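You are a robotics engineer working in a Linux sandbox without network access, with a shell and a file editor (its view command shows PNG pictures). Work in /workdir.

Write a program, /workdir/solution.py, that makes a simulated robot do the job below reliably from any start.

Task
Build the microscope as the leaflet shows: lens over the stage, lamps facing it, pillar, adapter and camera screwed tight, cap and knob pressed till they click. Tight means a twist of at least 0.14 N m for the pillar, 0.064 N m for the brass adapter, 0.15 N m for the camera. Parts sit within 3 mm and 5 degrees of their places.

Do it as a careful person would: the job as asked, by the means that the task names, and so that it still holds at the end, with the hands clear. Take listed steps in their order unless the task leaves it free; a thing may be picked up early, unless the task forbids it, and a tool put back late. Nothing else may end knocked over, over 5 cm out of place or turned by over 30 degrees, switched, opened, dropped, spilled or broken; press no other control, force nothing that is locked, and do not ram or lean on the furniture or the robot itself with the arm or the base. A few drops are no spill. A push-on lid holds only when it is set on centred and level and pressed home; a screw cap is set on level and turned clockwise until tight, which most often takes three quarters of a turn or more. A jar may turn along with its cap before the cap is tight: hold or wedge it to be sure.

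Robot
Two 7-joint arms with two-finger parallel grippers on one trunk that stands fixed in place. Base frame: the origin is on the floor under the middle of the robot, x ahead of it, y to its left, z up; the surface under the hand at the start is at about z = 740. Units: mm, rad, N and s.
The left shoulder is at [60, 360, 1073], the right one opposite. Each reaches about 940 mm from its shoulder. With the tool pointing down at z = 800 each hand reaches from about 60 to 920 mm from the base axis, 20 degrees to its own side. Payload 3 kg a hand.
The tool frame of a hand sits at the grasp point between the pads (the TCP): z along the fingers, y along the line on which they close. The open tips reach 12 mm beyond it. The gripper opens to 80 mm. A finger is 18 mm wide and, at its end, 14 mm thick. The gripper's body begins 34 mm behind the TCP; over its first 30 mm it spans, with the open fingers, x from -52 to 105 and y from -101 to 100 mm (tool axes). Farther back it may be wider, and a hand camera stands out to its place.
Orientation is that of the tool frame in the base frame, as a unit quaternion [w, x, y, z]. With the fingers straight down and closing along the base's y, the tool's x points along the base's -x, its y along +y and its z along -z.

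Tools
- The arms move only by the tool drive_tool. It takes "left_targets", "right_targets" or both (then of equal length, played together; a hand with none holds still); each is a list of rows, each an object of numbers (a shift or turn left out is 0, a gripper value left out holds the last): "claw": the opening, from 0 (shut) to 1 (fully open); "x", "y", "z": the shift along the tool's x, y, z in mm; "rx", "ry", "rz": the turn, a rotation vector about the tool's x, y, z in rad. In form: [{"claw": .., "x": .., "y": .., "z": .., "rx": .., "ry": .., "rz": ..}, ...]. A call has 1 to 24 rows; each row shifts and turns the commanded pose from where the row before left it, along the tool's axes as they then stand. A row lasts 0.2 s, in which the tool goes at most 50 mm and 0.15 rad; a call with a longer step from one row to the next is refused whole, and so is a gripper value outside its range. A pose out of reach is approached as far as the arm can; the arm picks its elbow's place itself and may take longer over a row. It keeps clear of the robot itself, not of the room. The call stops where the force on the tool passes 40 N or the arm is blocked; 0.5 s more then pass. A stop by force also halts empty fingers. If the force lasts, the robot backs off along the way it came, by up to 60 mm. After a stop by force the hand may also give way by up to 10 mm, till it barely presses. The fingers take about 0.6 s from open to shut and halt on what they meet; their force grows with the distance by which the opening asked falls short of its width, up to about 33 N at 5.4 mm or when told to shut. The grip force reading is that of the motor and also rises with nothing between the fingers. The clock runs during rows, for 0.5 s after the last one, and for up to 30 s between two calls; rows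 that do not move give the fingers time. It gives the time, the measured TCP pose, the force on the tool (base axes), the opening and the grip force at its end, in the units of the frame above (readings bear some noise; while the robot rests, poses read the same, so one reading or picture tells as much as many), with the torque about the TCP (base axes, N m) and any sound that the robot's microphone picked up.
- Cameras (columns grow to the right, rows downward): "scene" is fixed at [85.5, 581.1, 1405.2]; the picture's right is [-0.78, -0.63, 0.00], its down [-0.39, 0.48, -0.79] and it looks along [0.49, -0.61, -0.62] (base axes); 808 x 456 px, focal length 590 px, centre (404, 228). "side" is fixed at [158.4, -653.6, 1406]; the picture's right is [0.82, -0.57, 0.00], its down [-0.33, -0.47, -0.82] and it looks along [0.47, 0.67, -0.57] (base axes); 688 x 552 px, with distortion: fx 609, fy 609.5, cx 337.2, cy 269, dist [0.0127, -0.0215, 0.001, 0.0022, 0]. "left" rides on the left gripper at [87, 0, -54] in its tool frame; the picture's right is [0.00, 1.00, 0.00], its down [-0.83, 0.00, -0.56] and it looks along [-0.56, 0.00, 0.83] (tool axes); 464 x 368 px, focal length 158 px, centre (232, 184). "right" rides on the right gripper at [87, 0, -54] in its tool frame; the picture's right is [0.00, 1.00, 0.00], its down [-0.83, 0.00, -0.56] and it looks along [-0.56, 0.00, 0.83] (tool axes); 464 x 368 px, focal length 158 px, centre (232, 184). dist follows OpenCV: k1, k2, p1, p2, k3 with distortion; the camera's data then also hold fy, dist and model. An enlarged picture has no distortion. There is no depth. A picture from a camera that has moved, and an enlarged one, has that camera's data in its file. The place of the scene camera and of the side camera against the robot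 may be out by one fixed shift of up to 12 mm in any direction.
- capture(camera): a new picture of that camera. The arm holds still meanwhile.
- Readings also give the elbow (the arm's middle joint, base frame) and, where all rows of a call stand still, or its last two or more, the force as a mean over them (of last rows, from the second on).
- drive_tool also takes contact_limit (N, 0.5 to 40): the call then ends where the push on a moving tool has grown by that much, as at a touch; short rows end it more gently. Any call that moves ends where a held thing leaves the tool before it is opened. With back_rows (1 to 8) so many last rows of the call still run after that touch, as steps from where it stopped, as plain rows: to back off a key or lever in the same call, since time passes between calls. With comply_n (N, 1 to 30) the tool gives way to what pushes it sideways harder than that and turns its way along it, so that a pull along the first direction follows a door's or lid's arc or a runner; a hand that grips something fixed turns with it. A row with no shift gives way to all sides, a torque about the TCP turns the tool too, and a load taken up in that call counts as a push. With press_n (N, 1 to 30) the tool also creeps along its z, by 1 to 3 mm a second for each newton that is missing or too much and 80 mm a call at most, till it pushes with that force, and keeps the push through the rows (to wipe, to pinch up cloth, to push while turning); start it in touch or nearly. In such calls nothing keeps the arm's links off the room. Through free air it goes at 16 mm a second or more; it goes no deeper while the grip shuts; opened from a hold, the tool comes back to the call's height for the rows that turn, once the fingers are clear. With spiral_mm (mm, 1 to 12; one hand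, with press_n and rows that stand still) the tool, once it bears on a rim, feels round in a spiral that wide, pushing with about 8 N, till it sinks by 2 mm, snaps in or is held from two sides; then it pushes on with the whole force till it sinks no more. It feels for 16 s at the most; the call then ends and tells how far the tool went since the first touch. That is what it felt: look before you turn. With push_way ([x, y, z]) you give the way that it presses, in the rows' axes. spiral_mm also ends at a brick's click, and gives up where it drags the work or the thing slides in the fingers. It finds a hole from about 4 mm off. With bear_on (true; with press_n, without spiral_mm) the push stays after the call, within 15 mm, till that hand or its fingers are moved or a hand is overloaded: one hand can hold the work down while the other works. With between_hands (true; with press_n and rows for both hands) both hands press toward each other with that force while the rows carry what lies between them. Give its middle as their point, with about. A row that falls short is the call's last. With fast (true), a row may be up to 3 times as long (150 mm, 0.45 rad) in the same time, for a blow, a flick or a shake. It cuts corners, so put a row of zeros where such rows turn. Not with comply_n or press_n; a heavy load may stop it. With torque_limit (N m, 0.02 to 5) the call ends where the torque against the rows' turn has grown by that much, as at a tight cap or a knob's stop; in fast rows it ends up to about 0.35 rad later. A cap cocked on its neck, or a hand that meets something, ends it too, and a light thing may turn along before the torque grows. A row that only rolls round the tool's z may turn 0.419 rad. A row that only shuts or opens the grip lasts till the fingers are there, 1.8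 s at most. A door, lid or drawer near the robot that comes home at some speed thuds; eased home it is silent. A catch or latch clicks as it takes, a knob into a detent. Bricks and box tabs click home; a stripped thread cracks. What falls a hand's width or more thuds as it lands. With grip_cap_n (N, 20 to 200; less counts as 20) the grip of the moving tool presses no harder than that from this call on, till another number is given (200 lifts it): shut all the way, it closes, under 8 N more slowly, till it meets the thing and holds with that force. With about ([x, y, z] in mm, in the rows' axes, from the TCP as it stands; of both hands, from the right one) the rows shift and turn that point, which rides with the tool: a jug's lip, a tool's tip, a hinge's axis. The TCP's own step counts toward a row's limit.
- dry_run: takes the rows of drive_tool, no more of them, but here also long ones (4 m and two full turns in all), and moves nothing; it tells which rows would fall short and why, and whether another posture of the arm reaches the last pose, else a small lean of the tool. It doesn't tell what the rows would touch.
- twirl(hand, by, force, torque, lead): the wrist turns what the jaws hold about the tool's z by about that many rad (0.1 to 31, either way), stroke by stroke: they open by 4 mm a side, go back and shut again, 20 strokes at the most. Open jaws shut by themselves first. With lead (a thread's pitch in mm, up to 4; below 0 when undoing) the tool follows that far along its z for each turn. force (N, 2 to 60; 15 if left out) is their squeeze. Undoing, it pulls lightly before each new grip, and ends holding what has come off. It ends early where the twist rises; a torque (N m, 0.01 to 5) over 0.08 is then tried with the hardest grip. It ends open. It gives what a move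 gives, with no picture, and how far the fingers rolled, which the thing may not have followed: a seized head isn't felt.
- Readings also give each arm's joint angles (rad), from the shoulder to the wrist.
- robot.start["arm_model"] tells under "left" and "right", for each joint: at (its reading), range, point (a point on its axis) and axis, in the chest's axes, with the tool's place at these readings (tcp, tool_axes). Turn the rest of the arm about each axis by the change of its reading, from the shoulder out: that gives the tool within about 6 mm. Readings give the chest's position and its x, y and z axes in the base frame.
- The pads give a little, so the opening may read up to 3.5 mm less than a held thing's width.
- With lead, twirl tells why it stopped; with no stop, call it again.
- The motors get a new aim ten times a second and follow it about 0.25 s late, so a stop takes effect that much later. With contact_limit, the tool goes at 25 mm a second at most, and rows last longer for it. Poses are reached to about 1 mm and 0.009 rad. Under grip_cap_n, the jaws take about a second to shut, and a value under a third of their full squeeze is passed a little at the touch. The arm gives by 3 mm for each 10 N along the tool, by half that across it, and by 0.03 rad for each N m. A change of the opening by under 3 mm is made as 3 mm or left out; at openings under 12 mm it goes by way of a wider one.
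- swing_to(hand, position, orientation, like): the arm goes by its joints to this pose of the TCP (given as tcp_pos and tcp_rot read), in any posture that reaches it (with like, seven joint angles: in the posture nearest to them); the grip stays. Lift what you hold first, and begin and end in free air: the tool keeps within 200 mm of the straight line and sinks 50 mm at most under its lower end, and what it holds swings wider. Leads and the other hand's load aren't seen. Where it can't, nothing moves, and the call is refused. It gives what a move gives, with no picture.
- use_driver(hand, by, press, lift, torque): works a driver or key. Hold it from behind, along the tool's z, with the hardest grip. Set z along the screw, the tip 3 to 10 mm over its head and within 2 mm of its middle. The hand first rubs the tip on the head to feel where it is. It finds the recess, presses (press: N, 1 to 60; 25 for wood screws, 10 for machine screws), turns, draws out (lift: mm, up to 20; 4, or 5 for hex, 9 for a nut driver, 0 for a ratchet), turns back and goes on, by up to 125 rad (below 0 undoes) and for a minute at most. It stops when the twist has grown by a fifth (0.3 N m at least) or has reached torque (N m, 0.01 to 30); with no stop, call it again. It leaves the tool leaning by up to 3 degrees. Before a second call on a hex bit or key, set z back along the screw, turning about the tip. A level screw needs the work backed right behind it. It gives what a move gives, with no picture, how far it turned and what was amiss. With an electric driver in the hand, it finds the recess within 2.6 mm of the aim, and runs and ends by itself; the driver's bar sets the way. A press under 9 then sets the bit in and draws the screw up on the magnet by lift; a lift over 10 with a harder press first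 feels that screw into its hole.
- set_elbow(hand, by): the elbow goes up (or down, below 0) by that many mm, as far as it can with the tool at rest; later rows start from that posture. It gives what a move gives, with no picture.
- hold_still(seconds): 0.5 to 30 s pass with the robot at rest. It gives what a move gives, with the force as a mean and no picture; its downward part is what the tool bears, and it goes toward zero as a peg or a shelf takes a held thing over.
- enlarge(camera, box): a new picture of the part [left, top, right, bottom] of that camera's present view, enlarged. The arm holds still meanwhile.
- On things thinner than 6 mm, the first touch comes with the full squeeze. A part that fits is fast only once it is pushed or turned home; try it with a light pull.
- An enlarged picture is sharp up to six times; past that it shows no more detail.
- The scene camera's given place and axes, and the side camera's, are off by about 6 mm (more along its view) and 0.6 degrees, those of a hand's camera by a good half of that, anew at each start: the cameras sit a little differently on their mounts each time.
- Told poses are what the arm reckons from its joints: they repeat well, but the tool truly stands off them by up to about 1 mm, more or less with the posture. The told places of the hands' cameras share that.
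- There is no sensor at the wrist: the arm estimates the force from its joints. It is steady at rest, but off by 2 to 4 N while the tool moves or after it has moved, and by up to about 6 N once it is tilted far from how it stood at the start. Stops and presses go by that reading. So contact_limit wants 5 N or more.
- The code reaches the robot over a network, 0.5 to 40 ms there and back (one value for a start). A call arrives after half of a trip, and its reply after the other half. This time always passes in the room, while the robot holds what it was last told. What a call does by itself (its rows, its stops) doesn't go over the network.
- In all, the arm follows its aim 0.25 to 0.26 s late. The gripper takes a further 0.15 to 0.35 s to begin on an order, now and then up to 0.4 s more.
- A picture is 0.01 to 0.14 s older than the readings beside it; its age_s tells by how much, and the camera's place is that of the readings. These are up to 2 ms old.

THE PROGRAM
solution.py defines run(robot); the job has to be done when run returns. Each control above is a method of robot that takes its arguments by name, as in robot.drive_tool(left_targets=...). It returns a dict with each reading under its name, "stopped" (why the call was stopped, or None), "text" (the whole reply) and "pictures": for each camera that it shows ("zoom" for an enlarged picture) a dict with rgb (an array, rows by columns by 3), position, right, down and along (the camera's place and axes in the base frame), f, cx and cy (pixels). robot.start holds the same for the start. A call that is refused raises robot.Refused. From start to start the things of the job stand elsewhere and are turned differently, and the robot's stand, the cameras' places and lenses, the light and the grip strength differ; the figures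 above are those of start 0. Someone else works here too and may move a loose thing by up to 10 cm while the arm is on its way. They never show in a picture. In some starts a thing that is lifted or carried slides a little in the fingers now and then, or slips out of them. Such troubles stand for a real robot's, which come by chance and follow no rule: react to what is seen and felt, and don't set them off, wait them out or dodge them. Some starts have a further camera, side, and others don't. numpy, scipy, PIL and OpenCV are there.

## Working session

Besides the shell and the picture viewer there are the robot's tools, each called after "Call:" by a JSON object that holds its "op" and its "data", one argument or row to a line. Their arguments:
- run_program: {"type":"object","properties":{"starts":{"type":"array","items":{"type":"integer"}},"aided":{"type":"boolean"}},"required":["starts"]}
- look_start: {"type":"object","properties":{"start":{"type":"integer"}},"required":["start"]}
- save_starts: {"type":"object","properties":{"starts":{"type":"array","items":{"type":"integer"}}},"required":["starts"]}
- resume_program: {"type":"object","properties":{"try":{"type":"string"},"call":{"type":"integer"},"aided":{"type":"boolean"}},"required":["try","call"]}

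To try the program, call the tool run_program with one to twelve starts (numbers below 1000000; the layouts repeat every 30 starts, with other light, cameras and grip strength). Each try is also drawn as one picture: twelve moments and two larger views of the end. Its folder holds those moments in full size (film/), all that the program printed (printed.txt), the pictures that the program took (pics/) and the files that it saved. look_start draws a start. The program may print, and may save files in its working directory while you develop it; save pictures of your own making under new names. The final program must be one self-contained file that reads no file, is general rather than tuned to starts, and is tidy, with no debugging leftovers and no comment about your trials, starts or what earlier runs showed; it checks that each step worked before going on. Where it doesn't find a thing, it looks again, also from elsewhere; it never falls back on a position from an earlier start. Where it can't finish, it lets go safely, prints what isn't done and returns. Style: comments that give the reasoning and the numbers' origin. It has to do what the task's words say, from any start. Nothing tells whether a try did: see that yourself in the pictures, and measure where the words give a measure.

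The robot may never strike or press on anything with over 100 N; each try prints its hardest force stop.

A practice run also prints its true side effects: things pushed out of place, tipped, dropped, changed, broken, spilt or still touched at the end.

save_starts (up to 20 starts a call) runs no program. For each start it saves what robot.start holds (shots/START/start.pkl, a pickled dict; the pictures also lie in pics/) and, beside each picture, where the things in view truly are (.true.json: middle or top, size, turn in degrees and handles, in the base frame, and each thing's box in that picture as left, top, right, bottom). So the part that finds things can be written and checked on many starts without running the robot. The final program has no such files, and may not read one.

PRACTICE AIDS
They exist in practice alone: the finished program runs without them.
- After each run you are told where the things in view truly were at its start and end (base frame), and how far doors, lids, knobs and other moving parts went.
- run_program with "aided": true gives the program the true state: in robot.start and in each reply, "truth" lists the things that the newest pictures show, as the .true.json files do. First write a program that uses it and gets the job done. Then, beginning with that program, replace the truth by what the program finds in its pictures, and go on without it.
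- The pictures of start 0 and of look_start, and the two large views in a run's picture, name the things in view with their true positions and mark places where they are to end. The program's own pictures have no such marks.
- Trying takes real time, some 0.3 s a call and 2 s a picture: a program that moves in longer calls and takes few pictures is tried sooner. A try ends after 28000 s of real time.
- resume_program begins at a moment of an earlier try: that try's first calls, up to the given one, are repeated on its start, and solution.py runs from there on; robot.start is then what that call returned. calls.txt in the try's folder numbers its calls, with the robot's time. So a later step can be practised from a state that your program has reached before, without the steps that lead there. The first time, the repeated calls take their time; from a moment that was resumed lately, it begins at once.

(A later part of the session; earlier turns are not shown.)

```bash
cd /workdir && cat src/h_bench.py src/i_scout.py src/j_grips.py
```

```text
# ----------------------------------------------------------------------------
# Finding things on the bench
# ----------------------------------------------------------------------------

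TABLE_HEIGHT = 740.0  # roughly, from the task; the foot's measured pose takes over once it is found
PART_AREA = ((-185, -390), (285, 400))  # where parts can lie, in the foot's frame
LEAFLET_AREA = ((180, -170), (360, 170))
SURE = 0.5  # share of its edges that a thing meets when it is truly there: right fits meet 0.6 to 1, wrong places 0.3
FAINT = 0.2  # merit under which a part counts as not seen
KIT = [("camera", CAMERA), ("cap", CAP), ("adapter", ADAPTER), ("focus arm", FOCUS_ARM), ("pillar", PILLAR),
       ("disc", DISC), ("lens", LENS), ("sleeve", SLEEVE), ("lamp", LAMP), ("lamp", LAMP), ("knob", KNOB)]


@functools.lru_cache(maxsize=None)
def resting_attitudes(model):
    """On each of its six sides or leaning, as over the board's edge; every 20 degrees."""
    found, leaning = [], [X - 2 * Z, 2 * X - Z] if model.round or len(model.alike) > 1 else []
    for down, yaw in itertools.product([-Z, Z, X, -X, Y, -Y] + leaning, range(0, 360, 20)):
        attitude = turn(Z * yaw * DEG) @ shortest_turn(down, -Z)
        if all(model.twist(attitude, other) > 0.15 for other in found):
            found.append(attitude)
    return found


def square(middle, reach):
    return middle[:2] + reach * np.array([[-1, -1], [1, 1]])


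class Bench:
    """The foot with all that is fixed around it, the leaflet, and the parts."""

    def __init__(self, rig):
        self.rig = rig
        self.foot, self.board, self.table = Thing("foot", FOOT), Thing("board", WORK_BOARD), Thing("table", TABLE)
        self.leaflet = Thing("leaflet", LEAFLET, margin=2.0)
        self.parts = [Thing(name, model) for name, model in KIT]
        self.fixed = [self.foot, self.board, self.table, self.leaflet]  # and the parts, once they are built in
        self.unseen = Thing("unseen room", None)
        rig.things += self.fixed + self.parts + [self.unseen]

    def scenery(self, but=()):
        return [thing for thing in self.rig.known(but) if thing in self.fixed + self.parts]

    def refit(self, thing, views):
        """Measure a thing that is in place anew: it may have been pushed, and each posture sees it a little off.
        The foot takes along all that is built on it."""
        before = thing.pose
        spread = {FOOT: (2, 2, 0.6, 5e-4, 5e-4, 0.007), PILLAR: (1, 1, 0.6, 0.002, 0.002, 1e-4)}.get(
            thing.model, (2, 2, 0.8, 0.007, 0.007, 0.03))
        share, _ = fit_edges(thing, views, self.scenery(), spread, (3, 2, *FINE))
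        if share < SURE:
            guesses = [before] + [shifted(before, way * reach) for way in circle(8) for reach in (6, 13)]
            if self.best_fit(thing, guesses, views, spread) < max(SURE, share + 0.15):
                thing.pose = before
        if thing is self.foot:
            for part in self.built():
                part.pose = thing.pose @ inverse(before) @ part.pose

    def built(self):
        return [part for part in self.parts if part in self.fixed]

    def behind_foot(self, point):
        """Whether a point lies between the pillar's place and the leaflet, where the hand won't fit later."""
        x, y, _ = apply(inverse(self.board.pose), point)
        return x > PILLAR_X + 10 and abs(y) < 140

    def area(self, box):
        """A box in the board's frame as one in the base frame."""
        corners = apply(self.board.pose, [(x, y, 0) for x, _ in box for _, y in box])
        return np.array([corners.min(0), corners.max(0)])[:, :2]

    def floor(self, points):
        """The height of the table, the board, the pedestal or the foot under each point. Nothing rests on the
        leaflet, whose pictures of the parts would be taken for them, so there the floor is far down."""
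        points = points[..., :2] @ np.eye(2, 3) + self.board.pose[2, 3] * Z
        local = apply(inverse(self.board.pose), points)
        height = np.full(local.shape[:-1], TABLE_TOP)
        for solid, top in zip(WORK_BOARD.solids[:2] + FOOT.solids[:1], (BOARD_TOP, BOARD_TOP + 8, 0)):
            local[..., 2] = top - 1
            height[solid.distance(apply(solid.back, local)) < 0] = top
        local = apply(inverse(self.leaflet.pose), points)
        height[(local[..., 0] > -3) & (np.abs(local[..., 1]) < LEAFLET.high[1] + 10)] = -TABLE_HEIGHT
        return height + self.board.pose[2, 3]

    def find_level(self, model, views, box, height, yaws, step):
        """Where a large thing may stand level at a known height, the best pose first."""
        evidence = Evidence(views, [])
        guesses = sweep(evidence, model, [turn(Z * yaw) for yaw in yaws], box,
                        lambda points: np.full(points.shape[:-1], height), step, 6)
        found = [climb(evidence.judge(model, guess), guess, model.middle, (step, step, 0, 0, 0, 0.05), self.rig.random)
                 for guess in guesses]
        return [at for _, at in sorted(found, key=lambda entry: -entry[0])]

    def find_leaflet(self, views):
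        """The leaflet only matters as an obstacle."""
        height = self.board.pose[2, 3] + TABLE_TOP - 1
        guesses = self.find_level(LEAFLET_ON_MAT, views, self.area(LEAFLET_AREA), height, np.arange(-24, 25, 3) * DEG, 8)
        if self.best_fit(self.leaflet, guesses, views, (10, 10, 0.3, 0.0005, 0.0005, 0.04), scale=2.2) < SURE:
            raise Trouble("the leaflet was not found")

    def best_fit(self, thing, guesses, views, spread, scale=1.0, merit=lambda at: 0.0):
        """Fit the thing by its edges from each guess and keep the best; gives the share of its edges that met.
        As edges hold on to whatever lies nearest, the best fits are shaken and fitted again."""
        model, others = thing.model, self.scenery(but=[thing])
        for reaches, keep, shakes in (((5, 3, 1.8), 5, 3), ((4, 2.5, 1.5), 2, 5), ((4, 2.5, 1.5), 3, 0), (FINE, 1, 0)):
            fits = []
            for thing.pose in guesses:
                fits.append((*fit_edges(thing, views, others, spread, scale * np.array(reaches)), thing.pose))
            usual = np.median([count for _, count, _ in fits]) + 1
            # An edge that is met speaks for a pose as much as one that is missed speaks against it.
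            fits.sort(key=lambda fit: (0.5 - fit[0]) * fit[1] / usual - merit(fit[2]))
            best = []
            for _, _, at in fits:
                if len(best) < keep and not any(model.alike_poses(at, other) for other in best):
                    best.append(at)
            guesses = best + [model.changed(at, 0.8 * likely_changes(spread) @ self.rig.random.normal(size=6))
                              for at in best * shakes]
        thing.pose = guesses[0]
        return fits[0][0]

    def candidates(self, part, views, box, count):
        """Where the part may lie within a box, by its colours: (merit, pose), the best first."""
        model, evidence, found = part.model, Evidence(views, self.scenery(but=[part])), []

        def merit(poses):
            points = model.samples[0][::2] @ poses[:, :3, :3].transpose(0, 2, 1) + poses[:, None, :3, 3]
            gap = (points[..., 2] - self.floor(points)).min(1)
            return judge(poses) - 0.015 * np.maximum(gap - 2, 0) - 0.03 * np.maximum(-gap - 1, 0)

        step, swivel = float(np.clip(model.radius / 7, 4, 8)), min(0.25, 9 / model.radius)
        for guess in sweep(evidence, model, resting_attitudes(model), box, self.floor, step, count):
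            judge = evidence.judge(model, guess)
            found.append(climb(merit, guess, model.middle, [4] * 3 + [swivel] * 3, self.rig.random))
        return sorted(found, key=lambda entry: -entry[0])

    def assign(self, parts, views, box):
        """Find the parts in views from afar. A small part's shape fits into a larger one's outline, so whichever
        explains the most goes first, and those that wanted the same place look again."""
        def best(part):
            others, fits = self.scenery(but=[part]), []
            evidence, guesses = Evidence(views, others), [at for _, at in self.candidates(part, views, box, 8)]
            if part.model is PILLAR:  # standing, it mirrors the board and has no colour to be found by
                guesses.append(self.board.pose @ pose(PILLAR_PEG))
            for part.pose in guesses + part.likely:
                showing = [view for view in views if view.inside(view.project(part.middle)[0])] or views[:1]
                share, _ = fit_edges(part, showing, others, (4, 4, 3, 0.15, 0.15, 0.15), (5, 3, 2, 1.5))
                sunk = -self.leaflet.distance(apply(part.pose, part.model.shell), 0).min()
                fits.append((evidence.merit(part.model, part.pose) + share - 0.5 - (sunk > 6), part.pose))
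            part.pose = None
            return max(fits, key=lambda fit: fit[0])

        for part in parts:
            part.pose = None
        waiting = {part: best(part) for part in parts}
        while waiting:
            part = max(waiting, key=lambda p: waiting[p][0] * p.model.radius)
            merit, at = waiting.pop(part)
            if merit > FAINT:
                part.pose, part.margin, part.astray = at, 3.0, False
                for other, (_, wanted) in waiting.items():
                    if part.distance(apply(wanted, other.model.shell), 5).min() < 2:
                        waiting[other] = best(other)

    def pinpoint(self, part, views):
        """Find the part within 25 mm of where it is believed to be. Gives the share of its edges that met.

        Colours hardly tell which way up a stubby part is, so every attitude that they allow is tried."""
        model, evidence = part.model, Evidence(views, self.scenery(but=[part]))
        found = self.candidates(part, views, square(part.middle, 25), 6)
        guesses = [model.changed(at, np.r_[0, 0, 0, flip * at[:3, 0]])
                   for at in [part.pose] + [at for _, at in found[:3]] for flip in (0, math.pi)]
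        top, middle = found[0][0], apply(found[0][1], model.middle)
        tumbled = [pose(middle - a @ model.middle, a) for a in resting_attitudes(model)]
        guesses += [at for at in tumbled if evidence.merit(model, at) > top - (0.5 if at[2, 2] > 0.99 else 0.3)]
        return self.best_fit(part, guesses, views, np.repeat([4, min(0.25, 7 / model.radius)], 3),
                             merit=lambda at: 0.5 * evidence.merit(model, at) + 0.04 * at[2, 2])
# ----------------------------------------------------------------------------
# Where to look
# ----------------------------------------------------------------------------

WORKSPACE = ((400, -250), (800, 300))  # where a foot could stand for both arms to work on it
# Room that may hold something before it has been looked at: parts as high as the pillar, and the leaflet behind them.
UNSEEN_TABLE = Model([Box((250, 700), (-1000, 1000), (600, 935), MAT), Box((700, 1200), (-1000, 1000), (600, 1015), MAT)])
UNSEEN_BENCH = Model([Box((-200, 215), (-1000, 1000), (-100, 165), MAT),
                      Box((0, 100), (-330, 330), (0, 300), MAT, frame=pose((185, 0, TABLE_TOP), turn(Y * 27 * DEG)))])


def explore(bench, attempt):
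    """The first look round: the foot, the cameras' mounts, the leaflet, the parts. Each attempt looks from elsewhere."""
    rig, foot = bench.rig, bench.foot
    for thing in bench.fixed:
        thing.pose = None
    bench.unseen.model, bench.unseen.pose = UNSEEN_TABLE, np.eye(4)
    views = []
    for hand in rig.hands:
        hand.other.park()
        look_from(hand, np.array([580, hand.sign * (60 + 90 * attempt), TABLE_HEIGHT]), -0.5 * hand.sign, 0, 520)
        views.append(View(rig.call("capture", camera=hand.side)["pictures"][hand.side], hand))
    at = bench.find_level(FOOT_ON_BOARD, views, WORKSPACE, TABLE_HEIGHT, np.arange(-30, 31, 6) * DEG, 14)[0]
    foot.pose = bench.board.pose = bench.table.pose = bench.unseen.pose = at
    bench.unseen.model = UNSEEN_BENCH

    # The foot seen from all round is the gauge for the cameras, which sit up to 8 mm off their told places.
    gauge, views = [], []
    for hand in rig.hands[::-1]:
        hand.other.park()
        for yaw, tilt, distance in ((40, 0, 340), (0, 25, 400), (0, -30, 320), (-45, 10, 340), (-95, 0, 340)):
            if not look_from(hand, foot.middle, hand.sign * (yaw + 7 * attempt) * DEG, tilt * DEG, distance):
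                continue
            gauge.append(snap(hand, apply(at, FOOT.shell), 25))
            if tilt > 20:  # this one also sees the leaflet
                views.append(snap(hand, apply(at, [(x, y, z) for x, z in ((200, -24), (380, 240)) for y in (-310, 310)]), 0))
        views += scan(bench, hand)
    share, _ = fit_edges(foot, gauge, [], (10, 10, 10, 0.01, 0.01, 0.1), (20, 14, 10, 7, 5, 3, 2, 1.5, 1.2, 1), True)
    if share < SURE:
        raise Trouble("the foot was not found")
    bench.board.pose = bench.table.pose = foot.pose
    bench.find_leaflet(views)
    bench.assign(bench.parts, views, bench.area(PART_AREA))
    bench.unseen.pose = None


def scan(bench, hand):
    """Views of the hand's half of the bench: four cells, each from two sides."""
    cells = [apply(bench.board.pose, (x, hand.sign * y, -10)) for x, y in ((-70, 90), (-70, 270), (145, 270), (145, 90))]
    return look_over(hand, [(cell, -45) for cell in cells] + [(cell, 25) for cell in cells[::-1]], 105)


def look_over(hand, sights, reach):
    """Steep views of squares of the bench, given as (middle, yaw). The yaw is varied a little, so that no two
    searches see the same."""
    return [snap(hand, middle + reach * np.array([X + Y, X - Y, Y - X, -X - Y]), 0) for middle, yaw in sights
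            if look_from(hand, middle, hand.sign * (yaw + hand.rig.random.uniform(-8, 8)) * DEG, -8 * DEG, 340)]


def nearer_hands(rig, point):
    return sorted(rig.hands, key=lambda hand: -hand.sign * point[1])


def search(bench, part, everywhere):
    """Look for a part around where it was last, or for all the loose parts all over the bench."""
    if everywhere or part.pose is None:
        views = []
        for hand in bench.rig.hands:
            hand.other.park()
            views += scan(bench, hand)
        bench.assign([p for p in bench.parts if p not in bench.fixed], views, bench.area(PART_AREA))
    else:
        middle, hand = np.append(part.middle[:2], bench.floor(part.middle)), nearer_hands(bench.rig, part.middle)[0]
        hand.other.park()
        if views := look_over(hand, [(middle, yaw) for yaw in (-70, 0, 60)], 150):
            bench.assign([part], views, square(middle, 150))


def close_ups(hand, thing, border=18.0, also=None):
    """Near pictures from two sides. Pictures of a second thing from the same places share their errors."""
    hand.other.park()
    views, others = [], []
    for _ in range(2):
        views.append(close_up(hand, thing, views, border))
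        if also:
            others.append(snap(hand, apply(also.pose, also.model.shell), 15))
    return (views, others) if also else views


def locate(bench, part):
    """Measure a part's pose from near by. Where it isn't, search for it, farther each time."""
    for searches in range(4):
        if part.pose is not None and not part.astray:
            believed = part.pose
            if bench.pinpoint(part, close_ups(nearer_hands(bench.rig, part.middle)[0], part)) > SURE:
                part.margin = 1.0
                return
            part.pose, part.astray = believed, True
        if searches < 3:
            search(bench, part, everywhere=searches > 0)
    raise Trouble(f"the {part.name} was not found")
# ----------------------------------------------------------------------------
# Grips, and the ways to and from them
# ----------------------------------------------------------------------------

# Where each part can be taken: a point between the pads, the width there, the yaws of the closing line, and the tilts
# with which it can be built in from there. Most parts go in from straight above, so that they can be pressed and
# turned. A lamp only drops in and may be held aslant; the sleeve is held from the side, as the pillar passes through.
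ASLANT = range(-75, 76, 15)
BITES = {
    DISC: [((0, 0, 8), 58, [0], [0])],
    KNOB: [((0, 0, 11), 21.7, [0], [0])],
    PILLAR: [((0, 0, 151), 25, [0], [0]), ((0, 0, 95), 25, [0], [])],
    SLEEVE: [((0, 0, 60), 36, [0], [-90, -75, 75, 90]), ((0, 0, 25), 36, [0], [])],
    FOCUS_ARM: [((-PILLAR_X, 0, 8), 56, [0, 180], [0]), ((0, 0, 20), 42, [0, 180], [])],
    CAP: [((0, 0, 10), 30, [0], [0])],
    LENS: [((0, 0, 63), 50, [0], [0]), ((0, 0, 40), 39.8, [0], []), ((0, 0, 22), 39.8, [0], [])],
    ADAPTER: [((0, 0, 19), 34, [0], [0]), ((0, 0, 6), 34, [0], [])],
    CAMERA: [((0, 0, 32), 44, [0], [0]), ((0, 0, 19), 44, [0], [])],
    LAMP: [((0, 0, 50), 17.5, [0, 180], ASLANT), ((0, 0, 23), 17.5, [0, 90, 180, 270], ASLANT)]}
LENGTHWISE = {LAMP: 61}  # end to end, for when it lies with its side against something
LEAST_ROOM = 0.8  # between the open fingers and anything else; they have to reach to a millimetre from the ground
STEEPEST = 80 * DEG  # beyond this lean of the tool the wrist meets the table


class Grip:
    """A way to hold a part: the tool's pose in the part's frame."""

    def __init__(self, tool, width, tilt=0, cost=0.0, builds=False):
        self.tool, self.width, self.tilt, self.cost, self.builds = tool, width, tilt, cost, builds


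@functools.lru_cache(maxsize=None)
def grips(model):
    """Each bite with the tool tilted every 15 degrees about the closing line, and drawn back by up to 10 mm."""
    found, bites = [], [(pose(point), *rest) for point, *rest in BITES[model]]
    if model in LENGTHWISE:
        bites.append((pose(LENGTHWISE[model] / 2 * Z, ACROSS), LENGTHWISE[model], [0, 180], []))
    for frame, width, yaws, building in bites:
        _, hand, wanted = hand_shape(round(width + 2))
        for yaw, tilt, back in itertools.product(yaws, range(-165, 181, 15), (0, 2.5, 5, 7.5, 10)):
            tool = frame @ pose(rotation=tool_axes(yaw * DEG, tilt * DEG)) @ pose(-back * Z)
            if (model.distance(apply(tool, hand)) - wanted).min() > 0:
                found.append(Grip(tool, width, tilt, 0.04 * abs(back - 4), tilt in building))
    return found


def twins(model, at):
    """The poses that can't be told from this one; a round part's first has its y level, for fingers to close along."""
    spins = [0.0]
    if model.round:
        spins = heading(at[2]) * (abs(at[2, 2]) < 0.99) + np.arange(0, 360, 15) * DEG
    return [at @ pose(model.middle, turn(Z * spin) @ same) @ pose(-model.middle) for same in model.alike for spin in spins]


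class Dock:
    """A hand at a part. Its straight ways, with open fingers and with the part, end at a (pose, posture) in free air."""

    def __init__(self, hand, at, grip, opening, posture, empty, loaded, cost):
        self.hand, self.at, self.grip, self.opening, self.posture, self.cost = hand, at, grip, opening, posture, cost
        self.empty, self.loaded = [way and (way[0][-1], way[1][-1]) for way in (empty, loaded)]


def find_dock(hand, part, at, grip, lift=True, also=()):
    """The dock for a part at a pose, or None if there is no room or no reach. The other hand is taken to be away."""
    tool, things = at @ grip.tool, hand.rig.known(but=[part]) + list(also)
    if any(np.less(pose_gap(tool, failed), (12, 0.4)).all() for failed in hand.mishaps):
        return None
    for spare in (14, 8):
        opening = min(grip.width + spare, FULL_OPENING)
        room, higher = hand.room([tool, shifted(tool, 8 * Z)], things, opening)
        if room >= LEAST_ROOM:
            break
    if room < LEAST_ROOM or hand.room([tool], things, grip.width)[0] < LEAST_ROOM:
        return None
    with_part = things + [Thing(part.name, part.model, at)]
    up = at[:3, 2] if at[2, 2] > math.cos(5 * DEG) else Z  # a seat may lean a little
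    for posture in hand.arm.solve([tool])[0]:
        if hand.arm_room([posture], things)[0] < 0:
            continue
        empty = (hand.way_out(tool, posture, -tool[:3, 2], with_part, opening)
                 or hand.way_out(tool, posture, Z, with_part, opening))
        loaded = empty and lift and hand.way_out(tool, posture, up, things, grip.width, (part.model, inverse(grip.tool)))
        if empty and (loaded or not lift):
            # The ground is always near, so the room to the sides is judged a little higher up.
            cost = hand.arm.strain(posture) + 0.25 * max(0, 9 - higher) + 0.1 * (14 - spare)
            return Dock(hand, at, grip, opening, posture, empty, loaded, cost)
    return None


def docks(hand, part, options, wanted=lambda grip: True, lift=True, steepest=STEEPEST):
    """The docks for options (pose, grip, cost), the best first; each is worked out only when its turn may have come."""
    queue = []
    for i, (at, grip, cost) in enumerate(options):
        axes = at[:3, :3] @ grip.tool[:3, :3]
        if -axes[2, 2] > math.cos(steepest):
            queue.append((cost + grip.cost + 0.8 * math.acos(min(1, -axes[2, 2])) + 0.2 * (1 - axes[1, 1]), i, None))
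    heapq.heapify(queue)
    while queue:
        cost, i, dock = heapq.heappop(queue)
        if dock:
            yield dock
        elif wanted(options[i][1]):
            dock = find_dock(hand, part, *options[i][:2], lift)
            if dock:
                heapq.heappush(queue, (cost + max(0, dock.cost - 0.15), i, dock))


def pick_ups(hand, part, at, wanted=lambda grip: True, **limits):
    options = [(twin, grip, 0) for twin in twins(part.model, at) for grip in grips(part.model)]
    return docks(hand, part, options, wanted, **limits)
```

```bash
cd /workdir && cat src/k_handle.py src/l_steps.py
```

```text
# ----------------------------------------------------------------------------
# Taking, putting down and handing over
# ----------------------------------------------------------------------------

TOUCH = 8.0  # N; the force reading is off by up to 4 N while the arm moves


def glance(bench, hand, part, shift, twist):
    """Measure anew, from where the hand stands, a part that may be off by that much. Gives whether it was there."""
    hand.rig.rest()
    view, before = snap(hand, apply(part.pose, part.model.shell), 20), part.pose
    share, _ = fit_edges(part, [view], bench.scenery(), np.repeat([shift, twist], 3), (2 * shift + 1, 2, *FINE))
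    if share < 0.8 * SURE:
        part.pose = before
    return share >= 0.8 * SURE


def approach(bench, part, dock):
    """Bring the fingers to the part, after a last look: it may have been moved while the arm was on its way."""
    hand = dock.hand
    hand.back_off()
    hand.grip(dock.opening)
    hand.travel(*dock.empty)
    if not glance(bench, hand, part, 1.2, min(0.02, 0.6 / part.model.radius)):
        raise Trouble(f"the {part.name} is not where it was")
    if hand.other.held is part:
        hand.other.hold = inverse(hand.other.pose) @ part.pose
    tool = part.pose @ dock.grip.tool
    hand.mishaps.append(tool)  # till it has gone well
    hand.move(shifted(dock.empty[0], (tool - dock.at @ dock.grip.tool)[:3, 3]))
    hand.move(tool, contact_limit=TOUCH)
    if pose_gap(hand.pose, tool)[0] > 3:
        raise Trouble(f"the fingers met something on their way to the {part.name}")


def take(bench, part, dock):
    hand, giver = dock.hand, dock.hand.other
    part.pose = dock.at
    if giver.held is part:
        giver.hold = inverse(giver.pose) @ part.pose
    approach(bench, part, dock)
    # The closing pads draw the part to their middle.
    hold = inverse(hand.pose) @ part.pose
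    hold[1, 3] -= apply(hold, dock.grip.tool[:3, 3])[1]
    hand.shut_on(dock.grip.width)
    if not -4.5 < hand.width - dock.grip.width < 2:  # the pads give by up to 3.5 mm
        hand.grip(dock.opening)
        raise Trouble(f"the fingers closed on something other than the {part.name}")
    hand.held, hand.hold, hand.dock, giver.held = part, hold, dock, None
    hand.mishaps.pop()


def lift(hand):
    hand.move(shifted(hand.aim, 10 * Z), step=5)
    hand.move(shifted(hand.aim, (hand.dock.loaded[0][2, 3] - hand.aim[2, 3]) * Z), step=25)


def check_hold(bench, hand):
    """Measure how the part lies in the fingers. Gives whether it has slid so far that the grip is another one.

    Between the pads it is freest to slide along them and to pivot about the closing line."""
    part, tool, dock = hand.held, hand.pose, hand.dock
    model, expected = part.model, part.pose
    lever = part.middle - tool[:3, 3]
    shifts = [np.r_[axis * size, 0, 0, 0] for axis, size in zip(tool[:3, :3].T, (2, 1, 2))]
    turns = [np.r_[np.cross(axis, lever), axis] * size for axis, size in zip(tool[:3, :3].T, (0.02, 0.05, 0.02))]
    spread = np.transpose(shifts + turns)
    hand.rig.rest()
    share, _ = fit_edges(part, [snap(hand, apply(expected, model.shell), 20)], bench.scenery(), spread, (4, 2.5, *FINE))
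    if share < SURE + 0.2:
        guesses = [tool @ pose(slide, turn(Y * angle * DEG)) @ hand.hold
                   for angle in range(-72, 73, 8) for slide in (0 * Z, 7 * Z, 7 * X, -7 * X)]
        views = [snap(hand, apply(expected, model.shell), 20 + 0.5 * model.radius)]
        share = bench.best_fit(part, [part.pose] + guesses, views, spread)
    if share < (0.8 if model.alike_poses(part.pose, expected, 3, 0.06) else 1.05) * SURE:
        part.pose = expected
        raise Trouble(f"it doesn't show how the {part.name} lies in the fingers")
    hand.hold = inverse(tool) @ part.pose
    if model.alike_poses(hand.hold, inverse(dock.grip.tool), 3.5, 0.06):
        return False
    builds = dock.grip.builds and model.twist(hand.hold[:3, :3], dock.grip.tool[:3, :3].T) < 15 * DEG
    dock.grip = Grip(inverse(hand.hold), dock.grip.width, builds=builds)
    return True


def carry(hand, options):
    """Bring the held part over the best of the options for a dock."""
    hand.other.park()
    dock = next(docks(hand, hand.held, options), None)
    if not dock:
        raise Trouble(f"there is no way to put the {hand.held.name} in its place")
    hand.dock = dock
    hand.travel(*dock.loaded)
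    return dock


def let_go(hand):
    hand.move(hand.pose, linger=1)  # aiming at where it stands eases the arm
    hand.release(hand.dock.opening)
    hand.back_off(-hand.aim[:3, 2])


def put_down(hand, spots):
    """Rest the held part at one of the (pose, cost), feeling for the ground."""
    dock = carry(hand, [(at, hand.dock.grip, cost) for at, cost in spots])
    tool = dock.at @ inverse(hand.hold)
    if not hand.move(shifted(tool, 8 * Z), step=5, contact_limit=TOUCH):
        hand.move(shifted(tool, -3 * Z), step=2, contact_limit=0.75 * TOUCH)
    let_go(hand)


def free_spots(bench, part, down=-Z):
    """Poses with that side down on the bare board, at any yaw clear of other things; near and roomy ones first."""
    model, attitude = part.model, shortest_turn(down, -Z)
    shell = (model.shell - model.middle) @ attitude.T
    radius, base = np.linalg.norm(shell[:, :2], axis=1).max(), attitude @ model.middle + shell[:, 2].min() * Z
    grid = np.array([(x, y, BOARD_TOP) for x in range(-110, 141, 18) for y in range(-288, 289, 18)])
    middles = apply(bench.board.pose, grid)
    level = np.abs(bench.floor(middles[:, None] + circle(16) * (radius + 3)) - middles[:, 2:]).max(1) < 1
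    # Lifted a little, points tell the room to the sides wherever something is nearer than the board under them.
    rings = np.linspace(0, radius + 40, 14)
    probes = middles[:, None, None] + rings[:, None, None] * circle(24) + 7 * Z
    blocked = np.min([thing.distance(probes, 10) for thing in bench.rig.known(but=[part])], axis=0).min(2) < 6
    room = np.where(blocked, rings, rings[-1]).min(1) - radius
    costs = (np.linalg.norm(middles - part.middle, axis=1) + 6 * (40 - room)
             + 100 * ((grid[:, 0] > 60) & (np.abs(grid[:, 1]) < 180)))  # beside the pillar the hand has little room
    return [pose(middles[i] - base, attitude) for i in np.argsort(costs)
            if level[i] and room[i] > 5 and not bench.behind_foot(middles[i])]


def spun(model, at, cost=0.0):
    """The pose turned about the upright through the part's middle, every 30 degrees, as spots to put it down at."""
    return [(model.changed(at, np.r_[np.zeros(5), yaw * DEG]), cost) for yaw in range(0, 360, 30)]


def lay_aside(bench, hand, clear_of=None):
    """Put the held part down in a free place: upright if it stands, else on a side, else as it hangs in the fingers.
    If it was in another part's way, it goes farther from that than the hand is wide."""
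    part, spots = hand.held, []
    sides = [Y, -Y, -X] if part.model is LAMP else [-Z] if part.model is FOCUS_ARM else [-Z, X, -X]
    hand.back_off()
    for rank, down in enumerate(sides + [-part.pose[2, :3]]):
        free = [at for at in free_spots(bench, part, down)
                if not clear_of or np.linalg.norm(at[:3, 3] - clear_of.middle) > 170]
        for i, at in enumerate(free[:16]):
            spots += spun(part.model, at, 1.5 * min(rank, 1) + 3 * (rank == len(sides)) + 0.05 * i)
    put_down(hand, spots)


def find_drag(bench, part):
    """A dock for the fingertips on top of a part that lies too close to others to be gripped, and the shortest level
    shift after which it could be. As dragging is rough, the shift goes a little farther."""
    model, at, things = part.model, part.pose, bench.rig.known(but=[part])
    shell = apply(at, model.shell)
    offs = np.linalg.norm((shell - part.middle)[:, :2], axis=1)
    top = np.append(part.middle[:2], shell[offs < offs.min() + 12, 2].max() + TIP + 3)
    presses = [(at, Grip(inverse(at) @ pose(top, tool_axes(yaw * DEG)), 0), 0) for yaw in range(-90, 91, 30)]
    for length, way, hand in itertools.product((8, 20, 40, 65, 100), circle(12), nearer_hands(bench.rig, top)):
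        shift = way * (length + 15)
        path = np.array([shifted(at, share * shift) for share in np.linspace(0, 1, 12)])
        room = room_left(model.shell + 3 * at[2, :3], 0.0, path, things)  # lifted, so that the ground doesn't count
        x, y, _ = apply(inverse(bench.table.pose), top + shift)
        on_table = min(x - TABLE.low[0], TABLE.high[1] - y) > model.radius
        if room.min() < min(room[0], 1.5) - 0.5 or not on_table:
            continue
        if next(pick_ups(hand, part, shifted(at, way * length), steepest=20 * DEG), None):
            for dock in docks(hand, part, presses, lift=False):
                tools = path @ dock.grip.tool
                postures = hand.arm.follow(dock.posture, tools)
                if postures is not None and min(hand.room(tools, things, 0).min(), hand.arm_room(postures, things).min()) > 1:
                    return dock, shift
    return None


def drag(bench, part, dock, shift):
    """The pads grip better than the board does, so a part that they press on slides along with them."""
    hand, dock.opening = dock.hand, 0
    hand.other.park()
    approach(bench, part, dock)
    hand.move(shifted(hand.aim, -8 * Z), step=2, contact_limit=0.75 * TOUCH)
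    hand.move(shifted(hand.aim, shift), step=2, press_n=TOUCH)
    hand.aim, part.pose = hand.pose, shifted(part.pose, shift)
    hand.back_off()
    hand.grip(FULL_OPENING)


def fits_beside(grip, other):
    """Whether two hands can hold a part with these grips, and open."""
    shapes = [hand_shape(round(g.width + 10)) for g in (grip, other)]
    between = inverse(grip.tool) @ other.tool
    return all((model.distance(apply(t, points)) - wanted).min() > 3
               for (model, _, _), (_, points, wanted), t in zip(shapes, shapes[::-1], (between, inverse(between))))


def find_meeting(bench, giver, part, grip, other):
    """Docks for both hands at a part in the air. The tools form a V, low over the board in case the part falls."""
    taker, things = giver.other, bench.rig.known(but=[part])
    across = unit(grip.tool[:3, 2] - other.tool[:3, 2])
    down = unit(grip.tool[:3, 2] + other.tool[:3, 2] - 0.01 * np.cross(across, np.cross(across, grip.tool[:3, 0])))
    level = (np.column_stack([giver.sign * X, -giver.sign * Y, -Z]) @ np.array([np.cross(across, down), across, down]))
    options = np.array(list(itertools.product((-70, 10), (-200, -100, 0, 100), (130, 190, 250, 310),
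                                              (0, -0.3, 0.3), (0, -0.5, -1.0, 0.4), (0, -0.4, 0.4))))
    places = apply(bench.board.pose, options[:, :3])
    costs = options[:, 2] / 150 + np.abs(places[:, 1]) / 200 + np.abs(options[:, 3:]).sum(1) * 0.6
    order = np.argsort(costs)[:500]
    rotations = Rotation.from_rotvec(options[order, 3:]).as_matrix() @ level
    ats = np.array([pose(place - rotation @ part.model.middle, rotation) for place, rotation in zip(places[order], rotations)])
    found = []
    for batch in np.array_split(np.arange(len(ats)), 5):
        for hand, g in ((taker, other), (giver, grip)):
            batch = batch[hand.room(ats[batch] @ g.tool, things, g.width + 14, (part.model, inverse(g.tool))) >= FREE_AIR + 3]
            postures = dict(zip(batch, hand.arm.solve(ats[batch] @ g.tool)))
            batch = batch[[bool(postures[i]) for i in batch]]
        for i in batch:
            at = ats[i]
            taking = find_dock(taker, part, at, other, False, giver.body(at @ grip.tool, postures[i][0], grip.width))
            giving = taking and find_dock(giver, part, at, grip, False,
                                          taker.body(at @ other.tool, taking.posture, other.width))
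            if giving:
                strain = giver.arm.strain(giving.posture) + taker.arm.strain(taking.posture)
                found.append((costs[order[i]] + strain, giving, taking))
            if len(found) == 6:
                break
        if found:
            return min(found, key=lambda entry: entry[0])[1:]
    return None


def hand_over(bench, giving, taking):
    giver, part = giving.hand, giving.hand.held
    giver.travel(giving.at @ giving.grip.tool, giving.posture)
    if check_hold(bench, giver):
        raise Trouble(f"the {part.name} has slid in the fingers")
    giver.move(giving.at @ inverse(giver.hold))
    take(bench, part, taking)
    giver.release(giving.opening)
    giver.move(shifted(giver.aim, (giving.empty[0] - giving.at @ giving.grip.tool)[:3, 3]), step=20)
    giver.park()
# ----------------------------------------------------------------------------
# The leaflet's steps
# ----------------------------------------------------------------------------

RIDERS = (FOCUS_ARM, LENS, ADAPTER, CAMERA)  # the focus arm swings freely about the pillar, and these with it
SLIDES = {SLEEVE: (0, 10, 20, 30), LAMP: (0, 3, 6)}  # heights over the seat at which these may be left to slide home


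class Step:
    """A part and its seat in the frame of its mate. Entry is the height over the seat at which the two first meet.

    Click is the force that presses the part home. A thread is (length, turns, push, twist): the part is turned with
    that push till the twist has grown by that much."""

    def __init__(self, part, mate, seat, entry, click=None, thread=None):
        self.part, self.mate, self.offset, self.entry, self.click, self.thread = part, mate, seat, entry, click, thread
        self.free = part.model.round or bool(thread)  # it may sit at any yaw
        self.fast = False  # it has clicked or come tight

    @property
    def seat(self):
        return self.mate.pose @ self.offset

    def seat_near(self, at):
        """The seat, turned to the yaw of the given pose if that is free."""
        seat = self.seat
        return pose(seat[:3, 3], shortest_turn(at[:3, 2], seat[:3, 2]) @ at[:3, :3]) if self.free else seat

    def places(self, grip):
        """Options for docks at the seat. On the focus arm the pads close across the arm, so that they centre it."""
        model, seat = self.part.model, self.seat
        yaws = range(0, 360, 15) if self.free else [0]
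        if self.free and model in RIDERS:
            yaws = 90 - heading(grip.tool[:3, 1]) / DEG + np.array([0, 180])
        return [(seat @ pose(height * Z, turn(Z * yaw * DEG)), grip, 0.4 * i)
                for yaw in yaws for i, height in enumerate(SLIDES.get(model, [0])) if grip.builds]

    def misfit(self):
        """How the part lies to its seat: off the axis, above it, and the angle. The focus arm's swing is left out."""
        model, seat = self.part.model, self.seat
        off = max((inverse(seat) @ twin for twin in twins(model, self.part.pose)), key=lambda t: t[2, 2])
        angle = angle_between(off[:3, 2], Z) if self.free or model is FOCUS_ARM else pose_gap(np.eye(4), off)[1]
        shift = apply(off, model.middle * Z) - model.middle * Z
        return math.hypot(shift[0], shift[1]), shift[2], angle

    def engaged(self):
        """Whether the part is on its mate, if perhaps not home."""
        aside, above, angle = self.misfit()
        return aside < 3 + self.part.model.radius * angle / 2 and -3 < above < min(self.entry - 2, 30) and angle < 8 * DEG


def leaflet_steps(bench):
    """The leaflet's order. The seats follow from the parts' sizes, the threads' turns from their length and pitch.

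    The lens turns in its ring unless it is pushed down, by 0.011 N m for each newton: 27 N hold it against
    0.3 N m, twice what the camera needs, and beyond that it slips, which spares the threads."""
    foot, part = bench.foot, {p.name: p for p in bench.parts}
    lamps = sorted((p for p in bench.parts if p.model is LAMP), key=lambda p: 0 if p.pose is None else -p.middle[1])
    pillar = part["pillar"]
    return [Step(part["disc"], foot, pose(-4.7 * Z), 4.7),
            *[Step(lamp, foot, pose((0, side * SOCKET_Y, 1.5), turn(-side * 90 * DEG * Z)), 13.5)
              for lamp, side in zip(lamps, (1, -1))],
            Step(part["knob"], foot, pose((*SHAFT, 2)), 9, click=18),
            Step(pillar, foot, pose((PILLAR_X, 0, 4)), 11.6, thread=(6, 4, 8, 0.3)),
            Step(part["sleeve"], pillar, np.eye(4), 178),
            Step(part["focus arm"], pillar, pose(70 * Z), 108),
            Step(part["cap"], pillar, pose(170 * Z), 8, click=20),
            Step(part["lens"], part["focus arm"], pose((-PILLAR_X, 0, RING_TOP - 55)), 55),
            Step(part["adapter"], part["lens"], pose(67 * Z), 6, thread=(2, 3, 27, 0.22)),
            Step(part["camera"], part["adapter"], pose(30 * Z), 6, thread=(2, 3, 27, 0.22))]
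```

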